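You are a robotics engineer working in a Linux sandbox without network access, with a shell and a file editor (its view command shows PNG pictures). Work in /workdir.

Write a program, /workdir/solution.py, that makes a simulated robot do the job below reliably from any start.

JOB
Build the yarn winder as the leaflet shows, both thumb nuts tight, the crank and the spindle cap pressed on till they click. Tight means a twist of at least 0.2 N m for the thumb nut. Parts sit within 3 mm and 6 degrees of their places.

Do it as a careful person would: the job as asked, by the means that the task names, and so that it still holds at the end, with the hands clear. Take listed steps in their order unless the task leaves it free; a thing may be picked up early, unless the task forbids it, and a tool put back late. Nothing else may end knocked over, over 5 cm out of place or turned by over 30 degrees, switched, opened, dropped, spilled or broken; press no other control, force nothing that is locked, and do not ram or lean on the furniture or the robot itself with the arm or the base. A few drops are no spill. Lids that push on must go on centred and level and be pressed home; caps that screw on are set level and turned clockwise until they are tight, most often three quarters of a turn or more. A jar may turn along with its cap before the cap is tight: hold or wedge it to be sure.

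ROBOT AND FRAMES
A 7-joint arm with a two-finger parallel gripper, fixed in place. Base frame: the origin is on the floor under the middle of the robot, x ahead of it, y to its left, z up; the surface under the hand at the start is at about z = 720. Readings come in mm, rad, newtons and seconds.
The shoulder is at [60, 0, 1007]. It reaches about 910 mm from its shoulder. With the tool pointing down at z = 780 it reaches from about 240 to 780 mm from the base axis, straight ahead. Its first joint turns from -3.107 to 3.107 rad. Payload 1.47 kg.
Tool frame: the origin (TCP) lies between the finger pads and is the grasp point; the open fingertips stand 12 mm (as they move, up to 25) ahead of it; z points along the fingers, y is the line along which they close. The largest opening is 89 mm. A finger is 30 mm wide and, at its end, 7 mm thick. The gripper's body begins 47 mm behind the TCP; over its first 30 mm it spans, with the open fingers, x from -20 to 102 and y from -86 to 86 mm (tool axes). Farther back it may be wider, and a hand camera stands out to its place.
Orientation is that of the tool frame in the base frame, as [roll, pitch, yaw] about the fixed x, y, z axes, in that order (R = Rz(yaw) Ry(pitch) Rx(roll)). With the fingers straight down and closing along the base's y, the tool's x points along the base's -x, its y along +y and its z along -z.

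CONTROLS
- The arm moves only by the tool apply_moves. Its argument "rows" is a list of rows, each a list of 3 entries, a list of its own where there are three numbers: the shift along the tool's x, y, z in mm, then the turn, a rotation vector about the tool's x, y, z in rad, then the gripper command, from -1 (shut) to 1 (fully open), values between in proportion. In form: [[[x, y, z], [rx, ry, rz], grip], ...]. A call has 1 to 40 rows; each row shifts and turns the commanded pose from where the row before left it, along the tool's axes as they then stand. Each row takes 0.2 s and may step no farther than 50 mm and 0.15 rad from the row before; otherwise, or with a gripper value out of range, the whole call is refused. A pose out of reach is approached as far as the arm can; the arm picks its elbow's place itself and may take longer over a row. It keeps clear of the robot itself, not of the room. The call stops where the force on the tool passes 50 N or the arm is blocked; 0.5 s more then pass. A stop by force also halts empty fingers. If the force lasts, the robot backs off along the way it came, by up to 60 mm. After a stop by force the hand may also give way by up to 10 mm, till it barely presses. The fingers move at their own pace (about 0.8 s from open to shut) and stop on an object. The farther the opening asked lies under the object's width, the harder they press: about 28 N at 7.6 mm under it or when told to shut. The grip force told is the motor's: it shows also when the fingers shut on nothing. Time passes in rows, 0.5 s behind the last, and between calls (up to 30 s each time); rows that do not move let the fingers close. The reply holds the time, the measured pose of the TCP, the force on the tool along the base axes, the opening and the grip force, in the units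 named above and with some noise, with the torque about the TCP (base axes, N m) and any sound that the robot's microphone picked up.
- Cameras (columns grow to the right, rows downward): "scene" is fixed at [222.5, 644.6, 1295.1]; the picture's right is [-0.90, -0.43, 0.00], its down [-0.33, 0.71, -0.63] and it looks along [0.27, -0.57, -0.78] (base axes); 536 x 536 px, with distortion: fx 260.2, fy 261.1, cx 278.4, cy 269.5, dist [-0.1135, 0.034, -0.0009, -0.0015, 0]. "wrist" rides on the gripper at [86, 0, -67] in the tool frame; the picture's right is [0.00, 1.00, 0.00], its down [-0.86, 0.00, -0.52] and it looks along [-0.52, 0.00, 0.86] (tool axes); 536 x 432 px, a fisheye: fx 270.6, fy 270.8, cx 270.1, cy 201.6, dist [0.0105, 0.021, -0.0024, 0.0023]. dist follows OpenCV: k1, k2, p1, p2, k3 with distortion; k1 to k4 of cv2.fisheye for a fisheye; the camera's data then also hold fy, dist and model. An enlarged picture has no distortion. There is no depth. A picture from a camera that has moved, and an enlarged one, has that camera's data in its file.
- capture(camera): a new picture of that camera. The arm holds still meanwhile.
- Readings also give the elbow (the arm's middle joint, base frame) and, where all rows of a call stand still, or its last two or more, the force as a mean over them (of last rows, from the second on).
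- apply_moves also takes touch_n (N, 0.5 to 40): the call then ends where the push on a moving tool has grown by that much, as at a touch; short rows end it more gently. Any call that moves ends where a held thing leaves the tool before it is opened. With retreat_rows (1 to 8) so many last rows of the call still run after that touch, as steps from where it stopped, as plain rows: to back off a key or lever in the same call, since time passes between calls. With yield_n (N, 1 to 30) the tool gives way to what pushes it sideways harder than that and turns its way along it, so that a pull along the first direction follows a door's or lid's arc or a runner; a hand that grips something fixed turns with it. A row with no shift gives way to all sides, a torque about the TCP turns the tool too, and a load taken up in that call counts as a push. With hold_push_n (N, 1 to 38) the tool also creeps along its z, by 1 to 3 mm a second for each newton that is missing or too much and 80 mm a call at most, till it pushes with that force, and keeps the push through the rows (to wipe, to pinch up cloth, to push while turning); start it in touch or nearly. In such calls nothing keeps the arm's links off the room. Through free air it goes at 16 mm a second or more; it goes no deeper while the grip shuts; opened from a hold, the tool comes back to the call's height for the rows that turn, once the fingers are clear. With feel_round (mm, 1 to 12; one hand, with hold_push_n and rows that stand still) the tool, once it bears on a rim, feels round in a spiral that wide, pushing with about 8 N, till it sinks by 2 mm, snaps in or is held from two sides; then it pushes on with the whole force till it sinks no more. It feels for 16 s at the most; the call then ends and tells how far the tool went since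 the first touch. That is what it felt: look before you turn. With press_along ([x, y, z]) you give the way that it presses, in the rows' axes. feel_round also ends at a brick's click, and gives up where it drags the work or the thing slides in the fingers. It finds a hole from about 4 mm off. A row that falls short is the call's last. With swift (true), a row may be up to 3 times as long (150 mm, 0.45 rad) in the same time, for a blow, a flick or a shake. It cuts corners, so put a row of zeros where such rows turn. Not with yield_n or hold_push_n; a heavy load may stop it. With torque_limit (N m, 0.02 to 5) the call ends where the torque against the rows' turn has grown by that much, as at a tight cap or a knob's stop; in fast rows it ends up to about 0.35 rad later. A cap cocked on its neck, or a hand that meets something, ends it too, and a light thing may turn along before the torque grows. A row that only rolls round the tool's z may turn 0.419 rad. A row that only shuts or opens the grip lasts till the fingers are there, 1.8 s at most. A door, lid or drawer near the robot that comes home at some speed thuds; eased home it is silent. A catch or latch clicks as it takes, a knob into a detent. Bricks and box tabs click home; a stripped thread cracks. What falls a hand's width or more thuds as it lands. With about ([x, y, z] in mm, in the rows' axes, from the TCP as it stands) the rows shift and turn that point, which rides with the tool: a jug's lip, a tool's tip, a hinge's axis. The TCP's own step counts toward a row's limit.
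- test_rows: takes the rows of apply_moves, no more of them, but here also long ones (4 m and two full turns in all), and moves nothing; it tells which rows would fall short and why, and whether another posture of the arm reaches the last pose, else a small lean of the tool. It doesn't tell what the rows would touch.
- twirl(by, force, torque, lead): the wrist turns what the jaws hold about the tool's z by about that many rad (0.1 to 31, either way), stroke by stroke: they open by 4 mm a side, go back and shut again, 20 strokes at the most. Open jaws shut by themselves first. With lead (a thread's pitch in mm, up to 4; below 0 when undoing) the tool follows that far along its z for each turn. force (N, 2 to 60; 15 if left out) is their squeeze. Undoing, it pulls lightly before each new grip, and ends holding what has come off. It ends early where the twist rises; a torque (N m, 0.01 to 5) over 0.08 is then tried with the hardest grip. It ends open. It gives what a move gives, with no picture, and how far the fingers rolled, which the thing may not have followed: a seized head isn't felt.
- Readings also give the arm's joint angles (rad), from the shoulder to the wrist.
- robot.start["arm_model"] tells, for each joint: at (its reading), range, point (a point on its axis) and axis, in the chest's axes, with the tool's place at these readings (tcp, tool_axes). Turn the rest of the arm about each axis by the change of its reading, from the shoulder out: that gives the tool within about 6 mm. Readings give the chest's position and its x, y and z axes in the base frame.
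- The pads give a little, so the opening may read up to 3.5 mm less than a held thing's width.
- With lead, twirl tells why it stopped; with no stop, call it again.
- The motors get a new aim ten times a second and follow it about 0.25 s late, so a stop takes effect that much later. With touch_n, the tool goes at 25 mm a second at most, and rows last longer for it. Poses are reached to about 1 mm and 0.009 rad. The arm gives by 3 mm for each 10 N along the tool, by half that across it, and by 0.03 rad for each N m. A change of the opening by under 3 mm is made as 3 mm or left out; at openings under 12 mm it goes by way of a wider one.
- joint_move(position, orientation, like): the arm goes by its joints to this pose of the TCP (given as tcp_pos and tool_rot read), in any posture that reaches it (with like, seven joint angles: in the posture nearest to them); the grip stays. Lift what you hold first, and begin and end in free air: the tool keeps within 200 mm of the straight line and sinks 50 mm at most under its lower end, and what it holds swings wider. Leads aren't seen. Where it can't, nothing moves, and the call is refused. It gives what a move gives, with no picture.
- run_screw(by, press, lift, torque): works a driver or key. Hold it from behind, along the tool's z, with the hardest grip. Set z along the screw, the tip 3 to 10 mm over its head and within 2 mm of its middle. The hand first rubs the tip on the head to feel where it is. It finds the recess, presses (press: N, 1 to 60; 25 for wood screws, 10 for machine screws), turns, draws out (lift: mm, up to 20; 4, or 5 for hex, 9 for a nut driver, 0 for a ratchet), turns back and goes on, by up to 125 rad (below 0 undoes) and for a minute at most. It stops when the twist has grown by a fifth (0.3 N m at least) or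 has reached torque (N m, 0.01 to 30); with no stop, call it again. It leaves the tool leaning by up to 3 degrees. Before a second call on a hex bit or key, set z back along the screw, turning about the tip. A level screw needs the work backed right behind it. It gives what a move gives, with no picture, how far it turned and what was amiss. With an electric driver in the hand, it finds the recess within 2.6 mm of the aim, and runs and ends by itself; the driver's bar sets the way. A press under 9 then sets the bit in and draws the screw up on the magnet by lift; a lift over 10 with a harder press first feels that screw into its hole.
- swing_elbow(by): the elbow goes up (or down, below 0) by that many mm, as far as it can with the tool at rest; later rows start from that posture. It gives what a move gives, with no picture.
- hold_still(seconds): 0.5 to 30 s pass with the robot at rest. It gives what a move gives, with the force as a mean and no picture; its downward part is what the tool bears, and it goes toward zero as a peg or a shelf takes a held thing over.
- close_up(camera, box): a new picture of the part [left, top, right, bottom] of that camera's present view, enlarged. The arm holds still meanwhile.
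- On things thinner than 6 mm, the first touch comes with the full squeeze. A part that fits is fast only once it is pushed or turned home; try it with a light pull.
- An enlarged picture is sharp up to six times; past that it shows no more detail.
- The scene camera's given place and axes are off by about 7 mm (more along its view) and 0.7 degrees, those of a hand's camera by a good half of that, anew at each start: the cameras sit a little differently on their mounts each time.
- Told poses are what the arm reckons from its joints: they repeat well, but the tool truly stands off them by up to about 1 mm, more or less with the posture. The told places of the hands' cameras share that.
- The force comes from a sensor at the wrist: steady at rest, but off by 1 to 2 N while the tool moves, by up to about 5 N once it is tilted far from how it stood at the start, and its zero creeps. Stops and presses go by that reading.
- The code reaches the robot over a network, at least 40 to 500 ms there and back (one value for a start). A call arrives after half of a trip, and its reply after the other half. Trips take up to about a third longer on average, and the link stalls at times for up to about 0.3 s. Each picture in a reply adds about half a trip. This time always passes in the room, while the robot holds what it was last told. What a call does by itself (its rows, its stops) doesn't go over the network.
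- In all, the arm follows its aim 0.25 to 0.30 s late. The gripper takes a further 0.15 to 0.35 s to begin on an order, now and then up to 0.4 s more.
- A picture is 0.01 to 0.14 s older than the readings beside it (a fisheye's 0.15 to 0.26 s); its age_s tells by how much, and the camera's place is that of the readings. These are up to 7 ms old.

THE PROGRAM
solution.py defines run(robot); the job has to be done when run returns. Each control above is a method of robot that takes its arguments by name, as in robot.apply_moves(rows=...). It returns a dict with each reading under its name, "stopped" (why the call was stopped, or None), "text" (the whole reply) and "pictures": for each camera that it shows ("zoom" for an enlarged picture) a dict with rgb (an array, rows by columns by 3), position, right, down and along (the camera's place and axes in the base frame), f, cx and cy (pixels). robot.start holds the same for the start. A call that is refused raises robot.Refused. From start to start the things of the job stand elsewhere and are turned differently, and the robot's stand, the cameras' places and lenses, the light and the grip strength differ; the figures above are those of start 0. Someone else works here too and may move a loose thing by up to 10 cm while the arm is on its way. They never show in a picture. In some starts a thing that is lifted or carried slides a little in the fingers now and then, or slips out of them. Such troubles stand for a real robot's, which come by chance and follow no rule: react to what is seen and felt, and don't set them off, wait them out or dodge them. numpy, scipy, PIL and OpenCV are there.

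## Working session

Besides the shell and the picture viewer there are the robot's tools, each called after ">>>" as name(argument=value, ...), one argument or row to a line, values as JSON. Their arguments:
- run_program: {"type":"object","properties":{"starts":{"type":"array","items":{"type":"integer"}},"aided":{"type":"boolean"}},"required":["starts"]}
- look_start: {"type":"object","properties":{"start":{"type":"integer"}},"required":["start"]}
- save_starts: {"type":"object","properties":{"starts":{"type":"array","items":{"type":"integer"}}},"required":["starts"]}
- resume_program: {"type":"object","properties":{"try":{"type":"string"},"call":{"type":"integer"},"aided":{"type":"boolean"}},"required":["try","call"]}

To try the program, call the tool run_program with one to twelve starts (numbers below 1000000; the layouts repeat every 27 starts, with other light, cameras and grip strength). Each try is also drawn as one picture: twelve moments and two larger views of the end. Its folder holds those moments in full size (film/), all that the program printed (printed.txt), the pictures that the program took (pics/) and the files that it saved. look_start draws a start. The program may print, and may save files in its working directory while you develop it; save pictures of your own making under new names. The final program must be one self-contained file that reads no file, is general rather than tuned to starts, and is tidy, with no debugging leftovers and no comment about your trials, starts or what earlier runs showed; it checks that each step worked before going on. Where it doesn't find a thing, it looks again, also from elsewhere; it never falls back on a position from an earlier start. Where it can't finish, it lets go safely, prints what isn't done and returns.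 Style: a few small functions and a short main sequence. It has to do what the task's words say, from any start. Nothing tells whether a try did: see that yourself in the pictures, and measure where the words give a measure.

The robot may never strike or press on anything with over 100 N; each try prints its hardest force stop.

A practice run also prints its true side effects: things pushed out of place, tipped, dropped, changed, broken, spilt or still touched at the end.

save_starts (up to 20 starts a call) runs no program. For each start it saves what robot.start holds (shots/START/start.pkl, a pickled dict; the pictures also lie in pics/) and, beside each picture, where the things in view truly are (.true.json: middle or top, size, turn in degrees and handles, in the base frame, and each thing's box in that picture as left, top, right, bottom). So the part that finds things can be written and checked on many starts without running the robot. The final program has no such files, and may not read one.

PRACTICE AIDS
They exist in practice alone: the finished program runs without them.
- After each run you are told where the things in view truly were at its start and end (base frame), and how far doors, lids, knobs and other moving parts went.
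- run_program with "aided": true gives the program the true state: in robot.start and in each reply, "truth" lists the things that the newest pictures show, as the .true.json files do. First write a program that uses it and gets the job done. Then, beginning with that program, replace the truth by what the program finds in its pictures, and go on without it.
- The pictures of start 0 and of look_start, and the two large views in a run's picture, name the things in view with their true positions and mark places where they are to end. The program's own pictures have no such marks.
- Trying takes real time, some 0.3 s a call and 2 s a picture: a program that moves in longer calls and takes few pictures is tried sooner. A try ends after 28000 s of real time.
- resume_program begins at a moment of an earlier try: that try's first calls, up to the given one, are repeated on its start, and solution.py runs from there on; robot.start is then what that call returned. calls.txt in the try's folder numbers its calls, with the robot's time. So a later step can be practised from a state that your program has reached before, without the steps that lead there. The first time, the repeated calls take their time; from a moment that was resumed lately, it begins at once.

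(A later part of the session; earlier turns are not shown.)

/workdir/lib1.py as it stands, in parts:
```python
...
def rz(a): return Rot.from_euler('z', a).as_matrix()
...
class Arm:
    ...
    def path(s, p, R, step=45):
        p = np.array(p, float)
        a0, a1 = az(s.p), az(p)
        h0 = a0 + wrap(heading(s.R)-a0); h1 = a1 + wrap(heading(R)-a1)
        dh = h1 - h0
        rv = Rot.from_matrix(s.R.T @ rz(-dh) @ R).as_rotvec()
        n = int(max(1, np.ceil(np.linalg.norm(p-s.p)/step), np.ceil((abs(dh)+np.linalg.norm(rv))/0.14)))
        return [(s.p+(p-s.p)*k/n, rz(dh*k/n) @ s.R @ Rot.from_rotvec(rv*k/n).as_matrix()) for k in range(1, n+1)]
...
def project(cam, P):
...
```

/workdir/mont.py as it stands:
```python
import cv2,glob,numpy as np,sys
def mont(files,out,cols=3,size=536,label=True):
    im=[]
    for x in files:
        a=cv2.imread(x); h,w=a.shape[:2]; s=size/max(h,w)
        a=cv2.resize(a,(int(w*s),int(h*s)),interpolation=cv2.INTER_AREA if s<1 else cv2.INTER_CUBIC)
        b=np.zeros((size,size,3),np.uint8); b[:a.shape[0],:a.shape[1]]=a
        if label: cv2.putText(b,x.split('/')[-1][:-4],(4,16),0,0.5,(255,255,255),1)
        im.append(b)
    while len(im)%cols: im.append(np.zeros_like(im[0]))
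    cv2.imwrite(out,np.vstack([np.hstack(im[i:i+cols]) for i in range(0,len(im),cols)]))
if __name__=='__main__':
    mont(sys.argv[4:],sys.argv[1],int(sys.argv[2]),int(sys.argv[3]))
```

>>> run_program(
  starts=[0],
)

```text
start 0: the program ran to its end; ended at 85 s after 63 calls; force stops 0; side effects: none; picture: runs/009_start0/film.png
truly, at the start (base frame, mm): red gear middle [400.0, 322.0, 747.0], turned -25.0 degrees; blue gear middle [290.0, 551.0, 735.0], turned -170.0 degrees; spindle gear middle [664.0, 314.0, 796.0], turned 104.0 degrees; gear bridge middle [222.0, 347.0, 734.0], turned -51.0 degrees; cone platter middle [467.0, 171.0, 729.0], turned -134.0 degrees; winding cone middle [585.0, 429.0, 761.0], turned -2.0 degrees; tall yarn guide middle [614.0, 106.0, 794.0], turned 13.0 degrees; short yarn guide middle [556.0, 92.0, 772.0], turned 13.0 degrees; thumb nut middle [253.0, 495.0, 727.0], turned 48.0 degrees; thumb nut middle [503.0, 490.0, 727.0], turned 111.0 degrees; winder crank middle [364.0, 592.0, 730.0], turned -57.0 degrees; spindle cap middle [691.0, 183.0, 729.0], turned -101.0 degrees; guide block middle [585.0, 99.0, 732.0], turned -77.0 degrees; bridge rest middle [222.0, 347.0, 725.0], turned -51.0 degrees
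truly, at the end (base frame, mm): red gear middle [400.0, 322.0, 747.0], turned -25.0 degrees; blue gear middle [290.0, 551.0, 735.0], turned -170.0 degrees; spindle gear middle [664.0, 314.0, 796.0], turned 104.0 degrees; gear bridge middle [222.0, 347.0, 734.0], turned -51.0 degrees; cone platter middle [467.0, 171.0, 729.0], turned -134.0 degrees; winding cone middle [585.0, 429.0, 761.0], turned -2.0 degrees; tall yarn guide middle [614.0, 106.0, 794.0], turned 13.0 degrees; short yarn guide middle [556.0, 92.0, 772.0], turned 13.0 degrees; thumb nut middle [253.0, 495.0, 727.0], turned 48.0 degrees; thumb nut middle [503.0, 490.0, 727.0], turned 111.0 degrees; winder crank middle [364.0, 592.0, 730.0], turned -57.0 degrees; spindle cap middle [691.0, 183.0, 729.0], turned -101.0 degrees; bridge rest middle [222.0, 347.0, 725.0], turned -51.0 degrees; green braiding bobbin middle [97.0, 617.0, 738.0], turned -45.0 degrees; red braiding bobbin middle [141.0, 679.0, 738.0], turned -45.0 degrees; blue braiding bobbin middle [35.0, 573.0, 738.0], turned -45.0 degrees
lies on the row's line, as far along as the tool got {}
 65.3 [330.5, 400.1, 737.2] psi 40.3 t 0.1 err [-0.1  0.   0. ] [0. 0. 0.] F [0.0, 0.0, 0.8] T [0.02, -0.02, -0.01] w 75.6 0.2 None {'mean force': [-0.06, 0.04, 0.75]}
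 66.7 [329.7, 400.2, 775.3] psi 40.3 t -0.0 err [-0.3  0.2  0.3] [-2.  1. -0.] F [-0.2, 0.1, 0.3] T [-0.03, -0.04, -0.01] w 19.6 0.0 None {}
 67.5 [329.8, 400.2, 775.4] psi 40.3 t -0.0 err [-0.2  0.2  0.4] [-2.  1. -0.] F [-0.1, 0.3, 0.4] T [-0.06, -0.02, -0.02] w 19.6 0.1 None {'mean force': [-0.15, 0.14, 0.33]}
 68.3 [329.8, 400.2, 775.3] psi 40.3 t -0.0 err [-0.2  0.2  0.3] [-2.  1. -0.] F [-0.2, 0.1, 0.5] T [-0.04, -0.03, -0.01] w 19.6 0.1 None {'mean force': [-0.17, 0.15, 0.31]}
 70.2 [329.5, 399.7, 774.8] psi 40.0 t 44.9 err [-0.5 -0.3 -0.2] [-2.  0.  1.] F [0.8, -0.9, 0.9] T [0.05, 0.15, 0.13] w 19.6 0.0 None {}
touch45 SHORT 74.6 [329.3, 400.2, 748.6] psi 39.9 t 45.1 err [-0.7  0.2 18.6] [-1. -3. -1.] F [0.6, -0.7, 1.1] T [0.01, 0.13, 0.1] w 19.6 0.0 stopped in row 19: the force on the tool changed by as much as was asked; the commanded pose now lies on the row's line, as far along as the tool got {}
 75.7 [329.3, 400.3, 748.6] psi 39.9 t 45.1 err [0.  0.1 0. ] [0. 0. 0.] F [0.8, -0.5, 0.6] T [0.01, 0.14, 0.1] w 19.6 0.0 None {'mean force': [0.52, -0.55, 0.8]}
 76.7 [330.2, 400.3, 774.1] psi 39.9 t 44.8 err [ 0.2  0.3 -0.9] [-0.  6. -0.] F [0.5, -0.6, 0.3] T [0.04, 0.09, 0.09] w 19.6 0.1 None {}
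 78.3 [330.5, 399.9, 775.4] psi 40.1 t 19.9 err [ 0.5 -0.1  0.4] [0. 2. 2.] F [0.1, 0.2, 0.5] T [-0.04, 0.03, 0.0] w 19.6 0.0 None {}
touch20 SHORT 82.8 [330.7, 400.2, 748.9] psi 40.0 t 19.8 err [ 0.7  0.2 18.9] [-1.  3.  0.] F [0.2, 0.0, 0.5] T [-0.03, 0.05, 0.01] w 19.6 0.1 stopped in row 19: the force on the tool changed by as much as was asked; the commanded pose now lies on the row's line, as far along as the tool got {}
 83.8 [330.7, 400.1, 749.0] psi 40.1 t 19.8 err [ 0.  -0.1  0.1] [1. 1. 1.] F [0.3, -0.1, 0.5] T [-0.01, 0.06, 0.01] w 19.6 0.0 None {'mean force': [0.21, -0.06, 0.38]}
 84.9 [329.6, 399.1, 799.7] psi 40.2 t 19.8 err [-0.4 -0.9 -0.3] [1. 1. 3.] F [0.3, -0.1, 0.5] T [0.0, 0.06, 0.01] w 19.6 0.1 None {}
{'stopped': None, 'text': 'would fall short: row 2 (row 2: the arm is stretched; short by 252.0 mm and 0.0 rad; no clear posture reaches the last pose from here)', 'would fall short': 'row 2 (row 2: the arm is stretched; short by 252.0 mm and 0.0 rad; no clear posture reaches the last pose from here)', 'pictures': {}}
```

```bash
cd /workdir; d=$(ls -d runs/* | tail -1); echo $d; sed -n 19,70p $d/printed.txt | cut -c1-420 | sed 's/the readings are from after the stop//'; python3 mont.py tmp/a.png 4 400 $(ls $d/pics/*zoom.png)
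```

```text
runs/009_start0
 31.4 [329.9, 399.7, 860.5] psi 39.8 t 0.1 err [-0.1 -0.3  0.5] [ 3. -1. -3.] F [-0.6, 0.7, 0.7] T [-0.1, -0.07, -0.01] w 0.0 21.9 None {}
fix 32.3 [329.5, 399.8, 859.0] psi 40.4 t 0.0 err [-0.6 -0.5 -0.5] [-3. -5.  4.] F [-0.1, -0.2, 0.2] T [0.02, -0.02, -0.01] w 0.0 22.9 None {}
fix 33.1 [330.7, 400.2, 860.5] psi 39.8 t 0.1 err [ 0.1 -0.3  0. ] [-0. -5.  1.] F [-0.1, -0.1, 0.3] T [0.0, -0.02, -0.01] w 0.0 23.0 None {}
fix 34.2 [329.8, 399.8, 860.6] psi 39.8 t -0.3 err [-0.1 -0.5  0.6] [-0.  1. -3.] F [-0.1, 0.5, 0.0] T [-0.08, -0.02, -0.01] w 0.0 22.5 None {}
fix 35.0 [330.5, 400.3, 859.2] psi 40.3 t 0.1 err [ 0.4 -0.2 -0.2] [2. 0. 2.] F [-0.2, 0.0, 0.2] T [-0.02, -0.02, 0.0] w 0.0 22.8 None {}
x 36.0 [330.5, 400.3, 859.3] psi 40.3 t 0.1 err [ 0.2 -0.2 -0.1] [2. 0. 2.] F [-0.2, -0.2, 0.2] T [0.02, -0.02, 0.0] w 0.0 22.1 None {}
x 36.9 [330.5, 400.2, 859.3] psi 40.3 t 0.1 err [-0.  -0.3 -0.1] [2. 0. 2.] F [-0.3, -0.2, 0.3] T [0.01, -0.04, -0.01] w 0.0 23.0 None {}
x 37.7 [330.5, 400.3, 859.3] psi 40.3 t 0.1 err [-0.2 -0.2 -0.1] [2. 0. 2.] F [-0.2, 0.0, 0.1] T [-0.02, -0.02, 0.0] w 0.0 22.3 None {}
x 38.6 [330.5, 400.3, 859.3] psi 40.3 t 0.1 err [-0.4 -0.2 -0.1] [2. 0. 2.] F [0.0, -0.2, 0.3] T [0.01, 0.0, 0.0] w 0.0 22.7 None {}
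x 39.5 [330.5, 400.2, 859.3] psi 40.3 t 0.1 err [-0.2 -0.3 -0.1] [2. 0. 2.] F [0.0, 0.0, 0.3] T [-0.01, 0.0, 0.0] w 0.0 22.4 None {}
x 40.3 [330.5, 400.2, 859.3] psi 40.3 t 0.1 err [-0.  -0.3 -0.1] [2. 0. 2.] F [-0.2, -0.2, 0.2] T [0.01, -0.02, 0.0] w 0.0 22.5 None {}
x 41.3 [330.5, 400.2, 859.3] psi 40.3 t 0.1 err [ 0.2 -0.3 -0.1] [2. 0. 2.] F [-0.1, -0.1, 0.1] T [0.0, -0.01, 0.0] w 0.0 22.9 None {}
x 42.2 [330.5, 400.2, 859.3] psi 40.3 t 0.1 err [ 0.4 -0.3 -0.1] [2. 0. 2.] F [-0.2, -0.2, 0.3] T [0.01, -0.04, 0.0] w 0.0 22.5 None {}
 43.3 [330.5, 400.4, 775.6] psi 40.4 t 0.1 err [0.5 0.4 0.6] [2. 0. 4.] F [-0.3, 0.3, 0.4] T [-0.03, -0.06, -0.01] w 0.0 22.7 None {}
touch SHORT 46.4 [329.9, 399.2, 744.4] psi 40.3 t 0.1 err [-0.1 -0.8  9.4] [2. 0. 2.] F [-0.1, 0.1, 0.5] T [-0.05, -0.03, 0.0] w 0.0 23.1 stopped in row 12: the force on the tool changed by as much as was asked; the commanded pose now lies on the row's line, as far along as the tool got {}
 47.5 [329.8, 399.3, 744.4] psi 40.3 t 0.1 err [-0.1  0.1  0. ] [0. 0. 0.] F [-0.2, 0.2, 0.5] T [-0.03, -0.04, 0.0] w 0.0 23.2 None {'mean force': [-0.1, 0.21, 0.38]}
 48.9 [330.6, 400.5, 775.3] psi 40.3 t 0.1 err [0.6 0.5 0.3] [-2. -2. -0.] F [-0.3, -0.1, 0.1] T [0.01, -0.04, -0.01] w 44.8 0.0 None {}
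 49.7 [330.6, 400.5, 775.2] psi 40.3 t 0.1 err [0.6 0.5 0.2] [-2. -2. -0.] F [-0.3, -0.2, 0.1] T [0.03, -0.05, 0.0] w 44.8 0.1 None {'mean force': [-0.33, -0.1, 0.19]}
 50.5 [330.6, 400.5, 775.2] psi 40.3 t 0.1 err [0.6 0.5 0.2] [-2. -2. -0.] F [-0.3, 0.1, 0.2] T [-0.01, -0.05, -0.01] w 44.8 0.0 None {'mean force': [-0.33, -0.07, 0.18]}
touch SHORT 53.8 [330.4, 400.0, 743.6] psi 40.3 t -0.0 err [ 0.4  0.  13.6] [-4. -1. -0.] F [-0.1, -0.4, 1.0] T [0.0, 0.01, 0.01] w 44.4 0.0 stopped in row 12: the force on the tool changed by as much as was asked; the commanded pose now lies on the row's line, as far along as the tool got {}
 54.9 [330.4, 400.1, 743.6] psi 40.3 t 0.1 err [0.  0.1 0. ] [ 1. -2. -0.] F [0.0, -0.2, 0.5] T [-0.01, 0.0, 0.01] w 44.8 0.1 None {'mean force': [-0.09, -0.29, 0.67]}
 56.3 [330.0, 400.3, 775.2] psi 40.3 t 0.1 err [0.  0.3 0.2] [ 1. -2. -0.] F [-0.4, 0.1, 0.3] T [-0.01, -0.07, 0.0] w 75.6 0.0 None {}
 57.1 [330.0, 400.3, 775.0] psi 40.3 t 0.1 err [0.  0.3 0. ] [ 1. -2. -0.] F [-0.3, 0.2, 0.3] T [-0.04, -0.05, 0.0] w 75.6 0.0 None {'mean force': [-0.38, 0.18, 0.28]}
 58.0 [330.0, 400.3, 775.1] psi 40.3 t 0.1 err [0.  0.3 0.1] [ 1. -2. -0.] F [-0.4, 0.3, 0.4] T [-0.04, -0.07, 0.0] w 75.6 0.1 None {'mean force': [-0.37, 0.18, 0.27]}
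touch SHORT 64.2 [330.6, 400.1, 737.2] psi 40.3 t 0.1 err [ 0.6  0.1 12.2] [ 2. -1.  0.] F [-0.3, -0.1, 0.8] T [0.01, -0.05, 0.0] w 75.6 0.1 stopped in row 28: the force on the tool changed by as much as was asked; the commanded pose now lies on the row's line, as far along as the tool got {}
 65.3 [330.5, 400.1, 737.2] psi 40.3 t 0.1 err [-0.1  0.   0. ] [0. 0. 0.] F [0.0, 0.0, 0.8] T [0.02, -0.02, -0.01] w 75.6 0.2 None {'mean force': [-0.06, 0.04, 0.75]}
 66.7 [329.7, 400.2, 775.3] psi 40.3 t -0.0 err [-0.3  0.2  0.3] [-2.  1. -0.] F [-0.2, 0.1, 0.3] T [-0.03, -0.04, -0.01] w 19.6 0.0 None {}
 67.5 [329.8, 400.2, 775.4] psi 40.3 t -0.0 err [-0.2  0.2  0.4] [-2.  1. -0.] F [-0.1, 0.3, 0.4] T [-0.06, -0.02, -0.02] w 19.6 0.1 None {'mean force': [-0.15, 0.14, 0.33]}
 68.3 [329.8, 400.2, 775.3] psi 40.3 t -0.0 err [-0.2  0.2  0.3] [-2.  1. -0.] F [-0.2, 0.1, 0.5] T [-0.04, -0.03, -0.01] w 19.6 0.1 None {'mean force': [-0.17, 0.15, 0.31]}
 70.2 [329.5, 399.7, 774.8] psi 40.0 t 44.9 err [-0.5 -0.3 -0.2] [-2.  0.  1.] F [0.8, -0.9, 0.9] T [0.05, 0.15, 0.13] w 19.6 0.0 None {}
touch45 SHORT 74.6 [329.3, 400.2, 748.6] psi 39.9 t 45.1 err [-0.7  0.2 18.6] [-1. -3. -1.] F [0.6, -0.7, 1.1] T [0.01, 0.13, 0.1] w 19.6 0.0 stopped in row 19: the force on the tool changed by as much as was asked; the commanded pose now lies on the row's line, as far along as the tool got {}
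 75.7 [329.3, 400.3, 748.6] psi 39.9 t 45.1 err [0.  0.1 0. ] [0. 0. 0.] F [0.8, -0.5, 0.6] T [0.01, 0.14, 0.1] w 19.6 0.0 None {'mean force': [0.52, -0.55, 0.8]}
 76.7 [330.2, 400.3, 774.1] psi 39.9 t 44.8 err [ 0.2  0.3 -0.9] [-0.  6. -0.] F [0.5, -0.6, 0.3] T [0.04, 0.09, 0.09] w 19.6 0.1 None {}
 78.3 [330.5, 399.9, 775.4] psi 40.1 t 19.9 err [ 0.5 -0.1  0.4] [0. 2. 2.] F [0.1, 0.2, 0.5] T [-0.04, 0.03, 0.0] w 19.6 0.0 None {}
touch20 SHORT 82.8 [330.7, 400.2, 748.9] psi 40.0 t 19.8 err [ 0.7  0.2 18.9] [-1.  3.  0.] F [0.2, 0.0, 0.5] T [-0.03, 0.05, 0.01] w 19.6 0.1 stopped in row 19: the force on the tool changed by as much as was asked; the commanded pose now lies on the row's line, as far along as the tool got {}
 83.8 [330.7, 400.1, 749.0] psi 40.1 t 19.8 err [ 0.  -0.1  0.1] [1. 1. 1.] F [0.3, -0.1, 0.5] T [-0.01, 0.06, 0.01] w 19.6 0.0 None {'mean force': [0.21, -0.06, 0.38]}
 84.9 [329.6, 399.1, 799.7] psi 40.2 t 19.8 err [-0.4 -0.9 -0.3] [1. 1. 3.] F [0.3, -0.1, 0.5] T [0.0, 0.06, 0.01] w 19.6 0.1 None {}
{'stopped': None, 'text': 'would fall short: row 2 (row 2: the arm is stretched; short by 252.0 mm and 0.0 rad; no clear posture reaches the last pose from here)', 'would fall short': 'row 2 (row 2: the arm is stretched; short by 252.0 mm and 0.0 rad; no clear posture reaches the last pose from here)', 'pictures': {}}
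```

View /workdir/tmp/a.png

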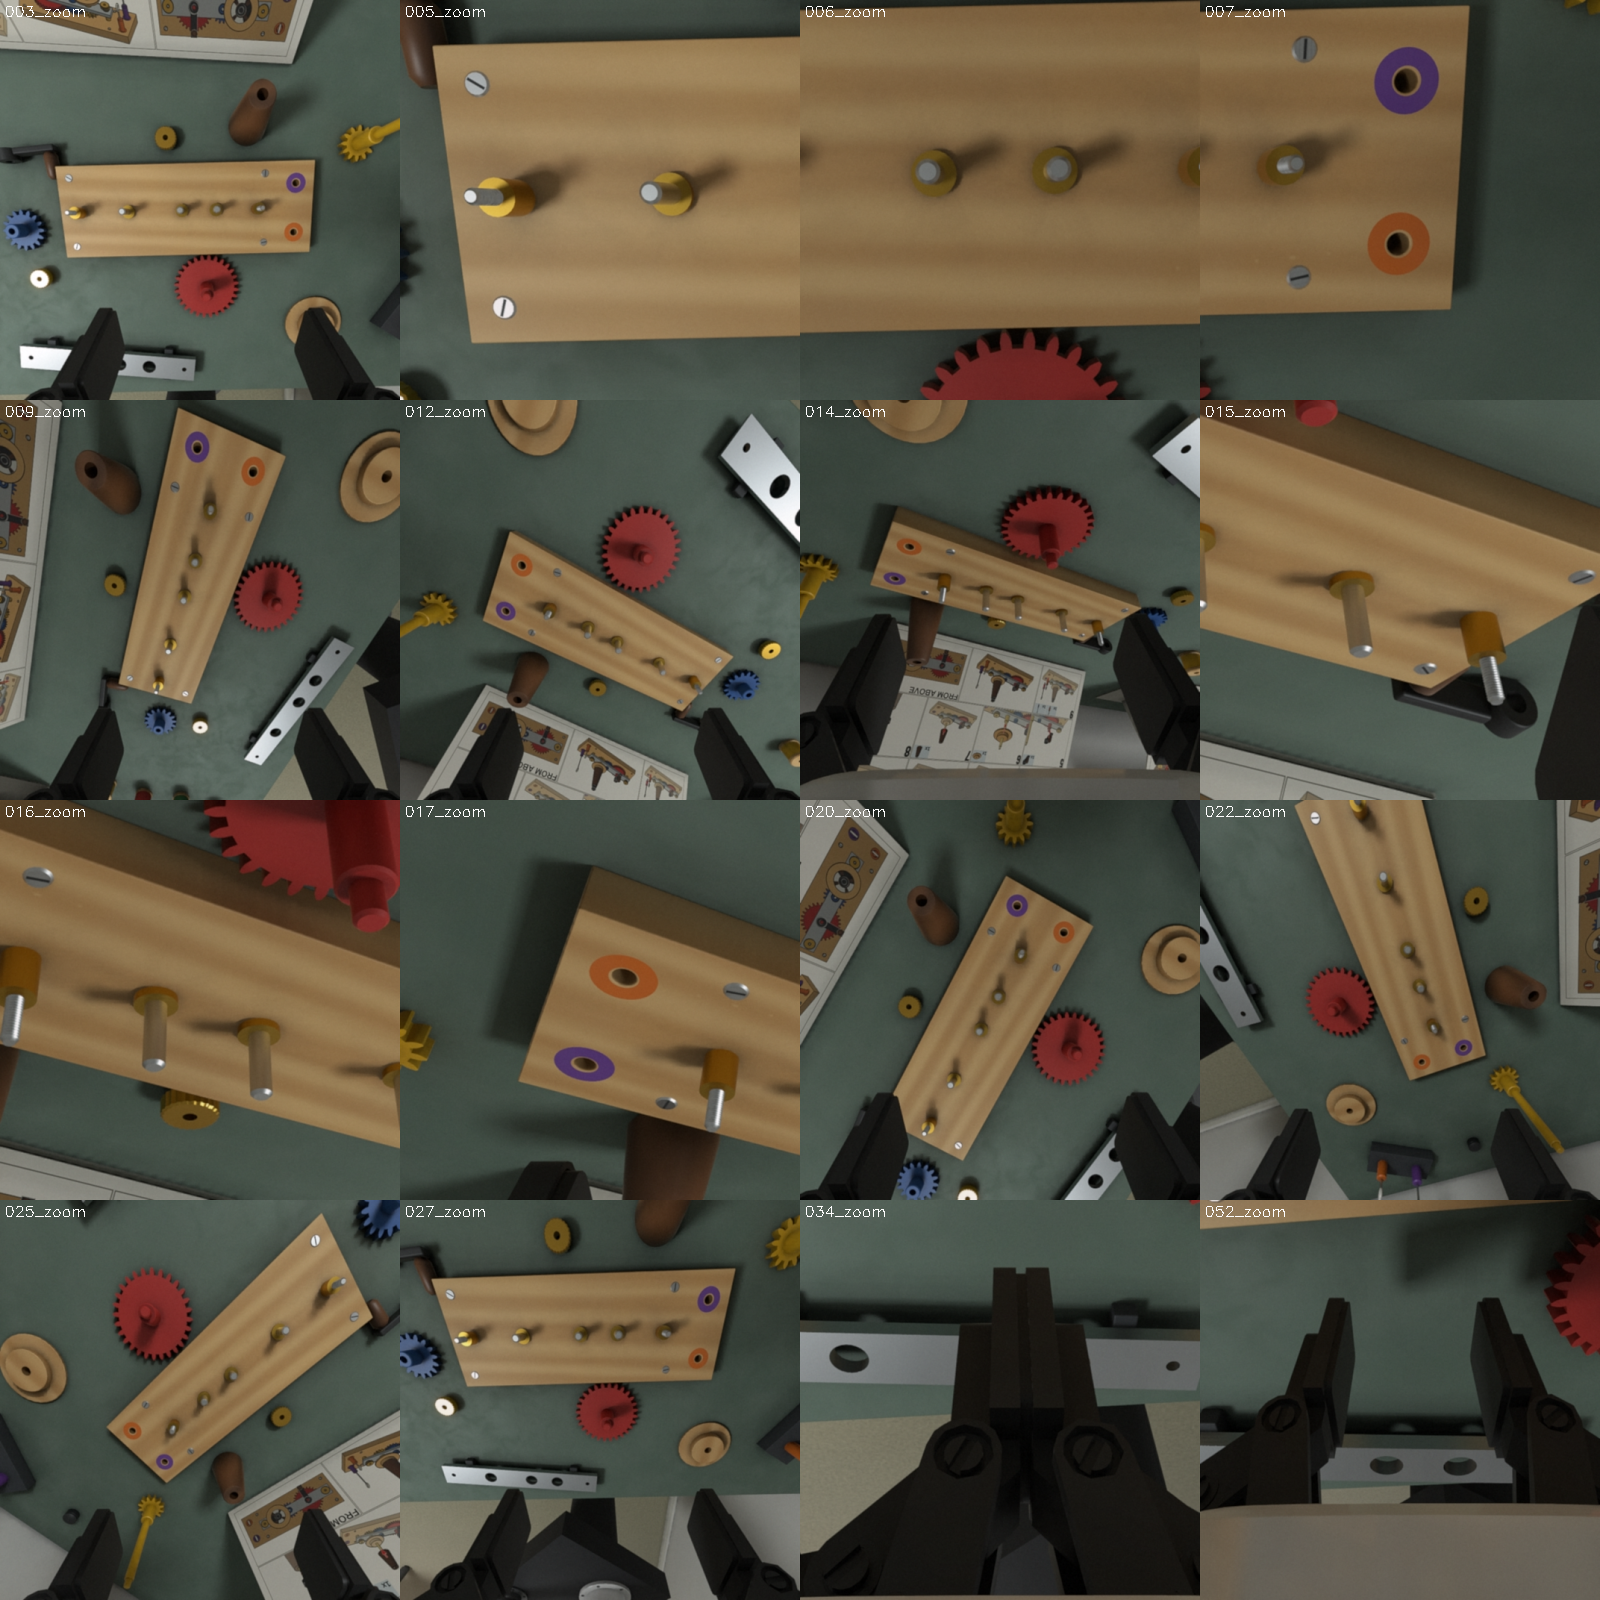

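```bash
cd /workdir; cat > tmp/rect.py <<'EOF'
import sys; sys.path.insert(0,'/workdir')
from lib1 import *
def rect(cam,c,yaw,z,w,h,res):
    xs=(np.arange(int(w/res))+.5)*res-w/2; ys=h/2-(np.arange(int(h/res))+.5)*res
    X,Y=np.meshgrid(xs,ys); P=np.stack([X,Y,0*X],-1).reshape(-1,3)@rz(yaw).T+[c[0],c[1],z]
    uv=project(cam,P).reshape(X.shape+(2,)).astype(np.float32)
    return cv2.remap(cam['rgb'],uv[...,0],uv[...,1],cv2.INTER_CUBIC)[:,:,::-1].copy()
if __name__=='__main__':
    S=pickle.load(open('runs/009_start0/shots.pkl','rb'))
    ims=[rect(S[i],(458,398),np.radians(-46.5),740,340,130,0.25) for i in (0,5,11)]
    cv2.imwrite('tmp/a.png',np.vstack(ims))
EOF
python3 tmp/rect.py
```

```text
(no output)
```

View /workdir/tmp/a.png

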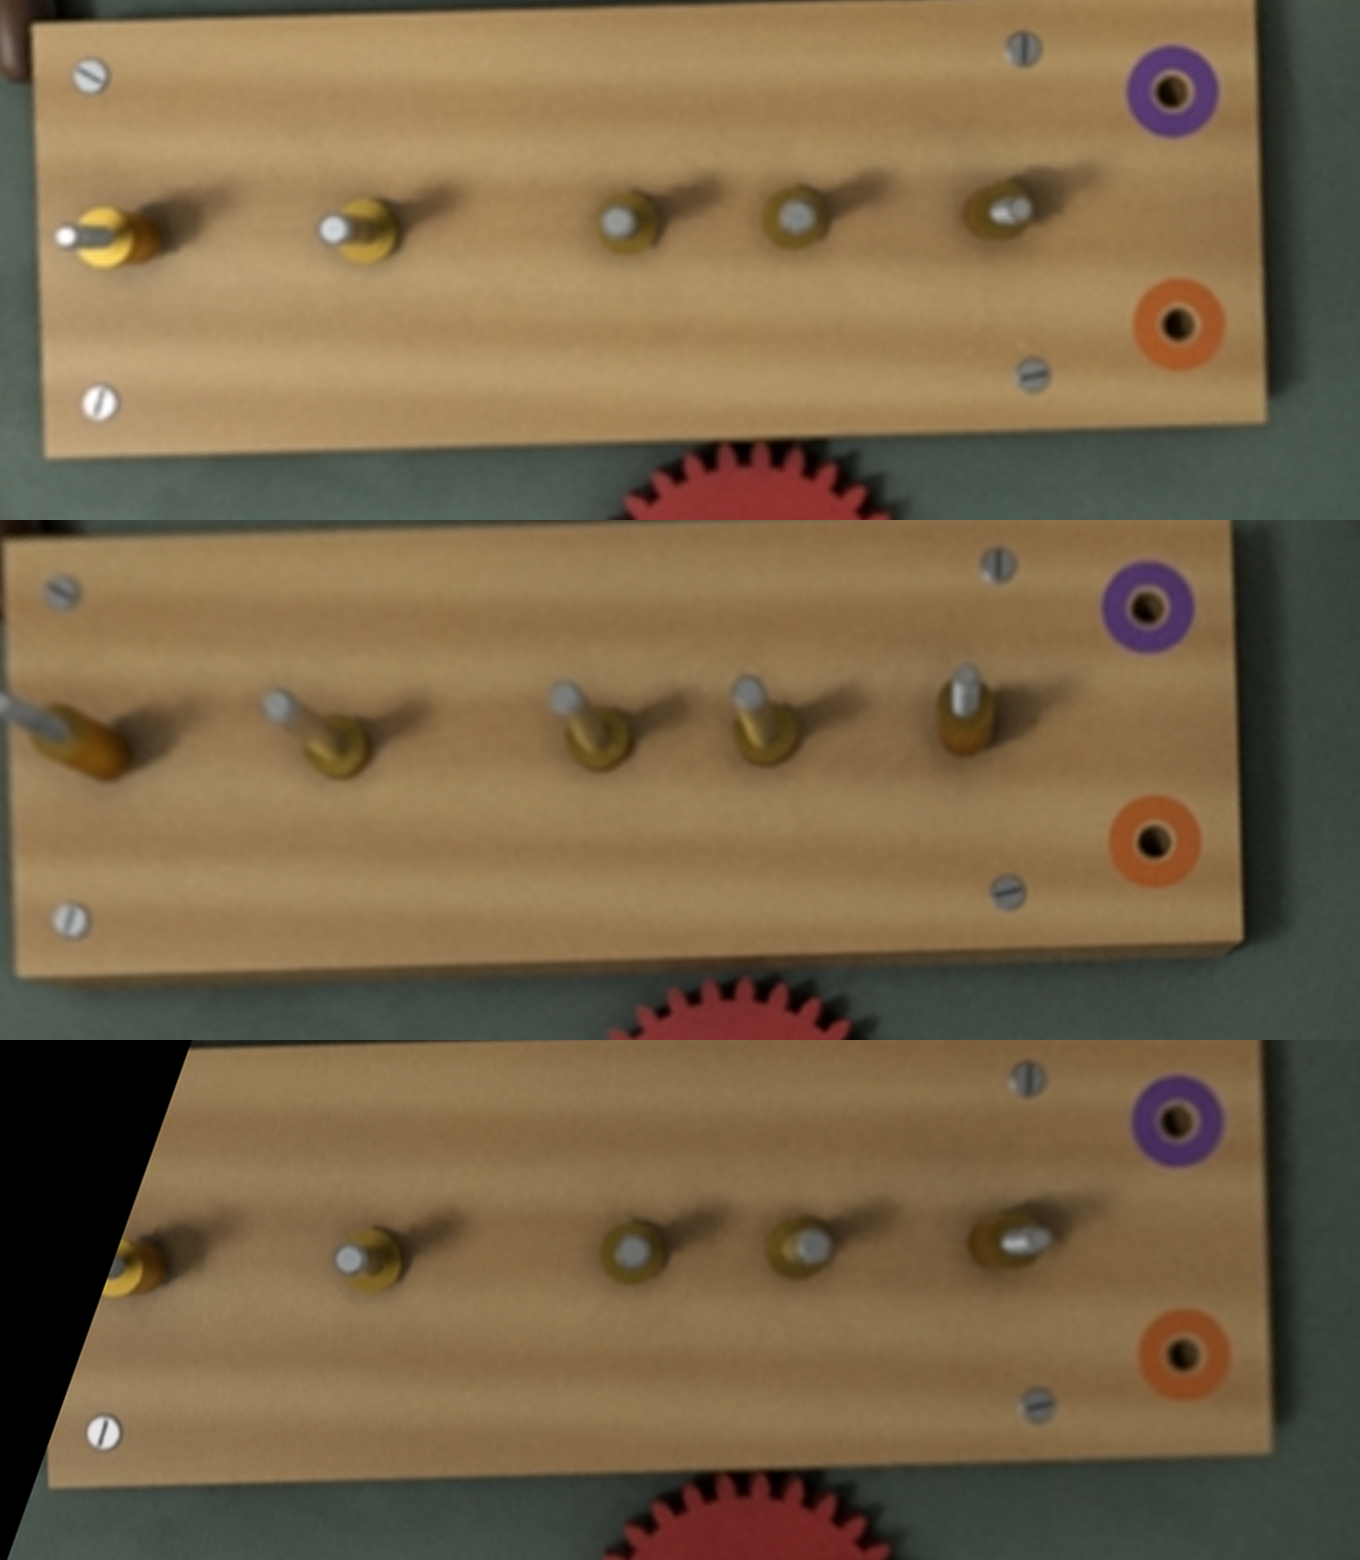

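```bash
cd /workdir; cat > fitlib.py <<'EOF'
from lib1 import *
def rod(profile, x=0., y=0.): return ('rod', x, y, np.array(profile, float))
def box(x0,x1,y0,y1,z0,z1): return ('box', np.array([x0,y0,z0],float), np.array([x1,y1,z1],float))
def ring(r,z,x=0.,y=0.): return ('ring', x, y, z, r)
def line(a,b): return ('line', np.array(a,float), np.array(b,float))
def circle(x,y,z,r,n=32):
    a=(np.arange(n)+.5)*2*np.pi/n; c,s=np.cos(a),np.sin(a)
    return np.stack([x+r*c,y+r*s,z+0*a],1), np.stack([-s,c,0*a],1)
def seg(a,b,n):
    a,b=np.array(a,float),np.array(b,float); k=(np.arange(n)[:,None]+.75)/(n+.5)
    return a+(b-a)*k, np.tile((b-a)/(np.linalg.norm(b-a)+1e-9),(n,1))
def outline(shape, eye, nl=30):
    E=[]
    for s in shape:
        if s[0]=='ring': E.append(circle(*s[1:]))
        elif s[0]=='line': E.append(seg(s[1],s[2],3))
        elif s[0]=='box':
            lo,hi=s[1],s[2]
            for ax in range(3):
                for i in (0,1):
                    for j in (0,1):
                        a=lo.copy(); o=[k for k in range(3) if k!=ax]
                        a[o[0]]=(lo,hi)[i][o[0]]; a[o[1]]=(lo,hi)[j][o[1]]
                        b=a.copy(); b[ax]=hi[ax]; E.append(seg(a,b,nl if ax<2 else 4))
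        else:
            _,x,y,pr=s
            for z,r in pr: E.append(circle(x,y,z,r))
            d=np.hypot(eye[0]-x,eye[1]-y); a0=np.arctan2(eye[1]-y,eye[0]-x)
            for (z0,r0),(z1,r1) in zip(pr[:-1],pr[1:]):
                if z1-z0<2.5: continue
                c=(r0+(r1-r0)*(eye[2]-z0)/(z1-z0))/d
                h=np.arccos(np.clip(c,-1,1))
                for a in (a0-h,a0+h):
                    P,T=seg([x+r0*np.cos(a),y+r0*np.sin(a),z0],[x+r1*np.cos(a),y+r1*np.sin(a),z1],8)
                    E.append((P,T*(abs(c)<0.9)))
    return np.vstack([e[0] for e in E]), np.vstack([e[1] for e in E])
def inside(shape,P,m=0.):
    out=np.zeros(P.shape[:-1],bool)
    for s in shape:
        if s[0]=='box': out|=np.all((P>s[1]-m)&(P<s[2]+m),-1)
        elif s[0]=='rod':
            pr=s[3]; z=P[...,2]
            out|=(z>pr[0,0]-m)&(z<pr[-1,0]+m)&(np.hypot(P[...,0]-s[1],P[...,1]-s[2])<np.interp(z,pr[:,0],pr[:,1])+m)
    return out
STEPS=np.concatenate([np.arange(.6,6,.6),np.arange(6,30,2),np.arange(30,170,4)])
def visible(shape,P,eye):
    d=eye-P; L=np.linalg.norm(d,axis=1)[:,None]; d/=L
    return ~(inside(shape,P[:,None]+d[:,None]*STEPS[None,:,None],-.12)&(STEPS[None]<L)).any(1)
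def feat(cam):
    if 'feat' not in cam:
        cam['feat']=cv2.GaussianBlur(np.sqrt(cam['rgb'].astype(np.float32)+4),(0,0),0.8)
    return cam['feat']
def match(cam,P,T,reach):
    uv=project(cam,P); t=project(cam,P+.1*T)-uv; L=np.linalg.norm(t,axis=1); t/=L[:,None]+1e-9
    n=np.stack([-t[:,1],t[:,0]],1)
    s=np.arange(-np.ceil(reach)-1,np.ceil(reach)+1.1,.5)
    g=uv[:,None]+n[:,None]*s[None,:,None]
    F=feat(cam); v=0
    for k in (-1,0,1):
        q=(g+k*t[:,None]).astype(np.float32); v=v+cv2.remap(F,q[...,0],q[...,1],cv2.INTER_LINEAR,borderMode=cv2.BORDER_REPLICATE)/3
    G=np.linalg.norm(v[:,2:]-v[:,:-2],axis=2); s=s[1:-1]
    pk=(G[:,1:-1]>=G[:,:-2])&(G[:,1:-1]>G[:,2:])
    sc=np.where(pk,np.minimum(G[:,1:-1],1.5)*np.exp(-.5*(s[1:-1]/reach*1.5)**2),0)
    i=sc.argmax(1)+1; r=np.arange(len(P)); a,b,c=G[r,i-1],G[r,i],G[r,i+1]
    off=s[i]+.25*(a-c)/np.minimum(a-2*b+c,-1e-6)
    H,W=F.shape[:2]
    ok=(sc.max(1)>0)&(L>1e-3)&(uv[:,0]>3)&(uv[:,1]>3)&(uv[:,0]<W-4)&(uv[:,1]<H-4)
    return uv+n*np.clip(off,-reach-1,reach+1)[:,None],n,np.where(ok,np.clip((b-.15)/.5,0,1),0)
def solve(build,x,prior,reaches,verbose=False):
    """build(x) -> list of (cam, shape, R, p)"""
    x=np.array(x,float); x0=x.copy(); prior=np.array(prior,float)
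    def pts(x):
        out=[]
        for cam,sh,R,p in build(x):
            eye=R.T@(cam['position']-p); P,T=outline(sh,eye); out.append((cam,sh,eye,P,P@R.T+p,T@R.T))
        return out
    for reach in reaches:
        M=[]
        for cam,sh,eye,P,W,T in pts(x):
            vis=visible(sh,P,eye); tgt,n,w=match(cam,W,T,reach); M.append((tgt,n,w*vis))
        def res(x): return np.concatenate([((project(c[0],c[4])-m[0])*m[1]).sum(1) for c,m in zip(pts(x),M)])
        w0=np.concatenate([m[2] for m in M]); r=res(x)
        J=np.stack([(res(x+np.eye(len(x))[k]*prior[k]*1e-3)-r)/(prior[k]*1e-3) for k in range(len(x))],1)
        dx=np.zeros(len(x))
        for it in range(6):
            e=r+J@dx; w=w0/(1+(e/max(.5,reach/3*.7**it))**2)**2
            A=J.T@(J*w[:,None])+np.diag(1/prior**2)
            dx=-np.linalg.solve(A,J.T@(w*r)+(x-x0)/prior**2)
        x+=dx
        if verbose: print(reach,'n',w0.sum().round(),'inl',(w0*(abs(e)<.7)).sum().round(),'med',np.median(abs(e[w0>.5])).round(3))
    return x,np.sqrt(np.diag(np.linalg.inv(A)))
def draw(cam,sh,R,p,s=2,img=None):
    im=cv2.resize(cam['rgb'][:,:,::-1],None,fx=s,fy=s,interpolation=cv2.INTER_CUBIC) if img is None else img
    eye=R.T@(cam['position']-p); P,T=outline(sh,eye); v=visible(sh,P,eye)&(np.abs(T).sum(1)>0)
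    for u in project(cam,P[v]@R.T+p):
        if abs(u).max()<3000: cv2.circle(im,(int(((u[0]+.5)*s-.5)*16),int(((u[1]+.5)*s-.5)*16)),14,(0,255,0),-1,cv2.LINE_AA,4)
    return im
def moved(cam,h,e=None):
    """camera with mount correction h (shift in camera axes, turn in camera axes) and a world error e"""
    feat(cam); c=dict(cam); A=np.stack([cam['right'],cam['down'],cam['along']],1)
    U,_,V=np.linalg.svd(A); A=U@V
    c['position']=cam['position']+A@h[:3]; A=A@Rot.from_rotvec(h[3:6]).as_matrix()
    if e is not None:
        c['position']=c['position']+e[:3]; A=Rot.from_rotvec(e[3:]).as_matrix()@A
    c['right'],c['down'],c['along']=A.T
    return c
EOF
cat > tmp/fb.py <<'EOF'
import sys; sys.path.insert(0,'/workdir')
from fitlib import *
S=pickle.load(open('runs/009_start0/shots.pkl','rb'))[:14]
D=dict(L=154,W=54.5,H=20,p1=-131,r=-71.5,b=-5.7,y=36.3,p2=85.5,s1=-140,s2=95,sy=41,sr=4.5,sz=.5,gx=132,gy=29.3,gr=11.6,hr=4.2,wr=8,wz=2,pr=4,pz=24,sp=7,spz=18,tr=3,tz=38)
keys=list(D)
def base(d):
    H=d['H']
    sh=[box(-d['L'],d['L'],-d['W'],d['W'],-H,0)]
    for k in 'rby': sh.append(rod([(0,d['wr']),(d['wz'],d['wr']),(d['wz'],d['pr']),(d['pz']-.8,d['pr']),(d['pz'],d['pr']-.8)],d[k]))
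    for k in ('p1','p2'): sh.append(rod([(0,d['sp']),(d['spz'],d['sp']),(d['spz'],d['tr']),(d['tz']-.8,d['tr']),(d['tz'],d['tr']-.8)],d[k]))
    for s in (-1,1):
        sh+=[ring(d['sr'],d['sz'],d['s1'],s*d['sy']),ring(d['sr'],d['sz'],d['s2'],s*d['sy']),ring(d['gr'],0.2,d['gx'],s*d['gy'])]
    return sh
grp=[0,0,0,0,1,2,3,3,3,3,4,5,6,7]
def build(x,dims=True,err=False):
    d=dict(zip(keys,x[10:10+len(keys)])) if dims else D
    sh=base(d); E=x[10+len(keys):].reshape(-1,6) if err else None
    return [(moved(c,x[4:10],E[g] if err else None),sh,rz(x[3]),x[:3]) for c,g in zip(S,grp)]
x=[447,406,740,np.radians(-45),0,0,0,0,0,0]; pr=[10,10,5,.05,4,4,4,.01,.01,.01]
x,s=solve(lambda x:build(x,False),x,pr,[25,20,14,10,6,4],True); print(x.round(4))
x,s=solve(build,list(x)+list(D.values()),pr+[2]*len(D),[8,6,4,3,2],True); print(x[:10].round(4))
x,s=solve(lambda x:build(x,True,True),list(x)+[0]*48,pr+[2]*len(D)+[.1,.1,.1,.0002,.0002,.0002]*8,[3,2,2],True)
print(x[:10].round(4),s[:10].round(4)); print({k:round(float(v),2) for k,v in zip(keys,x[10:])}); print((x[10+len(keys):].reshape(-1,6)*[1,1,1,1e3,1e3,1e3]).round(2))
B=build(x,True,True)
cv2.imwrite('tmp/a.png',np.vstack([np.hstack([draw(*B[i],s=1.4) for i in r]) for r in ((1,3),(7,9))]))
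EOF
time python3 tmp/fb.py
```

```text
25 n 7273.0 inl 518.0 med 7.517
20 n 7787.0 inl 637.0 med 6.238
14 n 7769.0 inl 841.0 med 4.915
10 n 7344.0 inl 950.0 med 3.738
6 n 5971.0 inl 1163.0 med 2.241
4 n 4903.0 inl 1333.0 med 1.537
[ 4.530873e+02  4.070506e+02  7.410816e+02 -8.004000e-01  3.709100e+00
  2.319100e+00 -1.613900e+00  9.200000e-03 -1.950000e-02  7.000000e-03]
8 n 7080.0 inl 1294.0 med 2.614
6 n 7368.0 inl 1753.0 med 1.944
4 n 6752.0 inl 2162.0 med 1.313
3 n 6204.0 inl 2381.0 med 1.046
2 n 5288.0 inl 2417.0 med 0.792
[ 4.542339e+02  4.087376e+02  7.422893e+02 -7.834000e-01 -1.623600e+00
  2.339200e+00 -6.114400e+00  6.700000e-03 -3.500000e-03 -2.800000e-03]
3 n 6462.0 inl 2496.0 med 1.02
2 n 5408.0 inl 2545.0 med 0.77
2 n 5457.0 inl 2586.0 med 0.753
[ 4.541512e+02  4.087399e+02  7.427709e+02 -7.809000e-01 -2.221500e+00
  1.966200e+00 -7.104900e+00  5.000000e-03 -1.400000e-03 -4.200000e-03] [0.0724 0.0782 0.2748 0.001  0.2167 0.2584 0.4171 0.0006 0.0007 0.0008]
{'L': 155.6, 'W': 56.32, 'H': 18.17, 'p1': -132.9, 'r': -72.52, 'b': -5.65, 'y': 36.33, 'p2': 86.98, 's1': -141.83, 's2': 94.74, 'sy': 42.25, 'sr': 1.9, 'sz': -0.01, 'gx': 133.61, 'gy': 29.61, 'gr': 8.67, 'hr': 4.2, 'wr': 6.96, 'wz': 0.31, 'pr': 2.6, 'pz': 25.01, 'sp': 6.47, 'spz': 17.8, 'tr': 2.28, 'tz': 36.64}
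[[-0.06  0.02 -0.03  0.03  0.09  0.02]
 [-0.    0.04  0.02  0.06  0.01 -0.01]
 [ 0.02 -0.02  0.04 -0.   -0.02 -0.  ]
 [-0.02  0.02 -0.01 -0.02 -0.    0.03]
 [ 0.02 -0.02 -0.01 -0.03 -0.03 -0.01]
 [ 0.04 -0.01  0.01 -0.01 -0.06 -0.  ]
 [-0.04 -0.01 -0.03 -0.01  0.05 -0.  ]
 [ 0.05 -0.02  0.01 -0.05 -0.07 -0.  ]]
real	0m10.319s
user	0m11.365s
sys	0m0.160s
```

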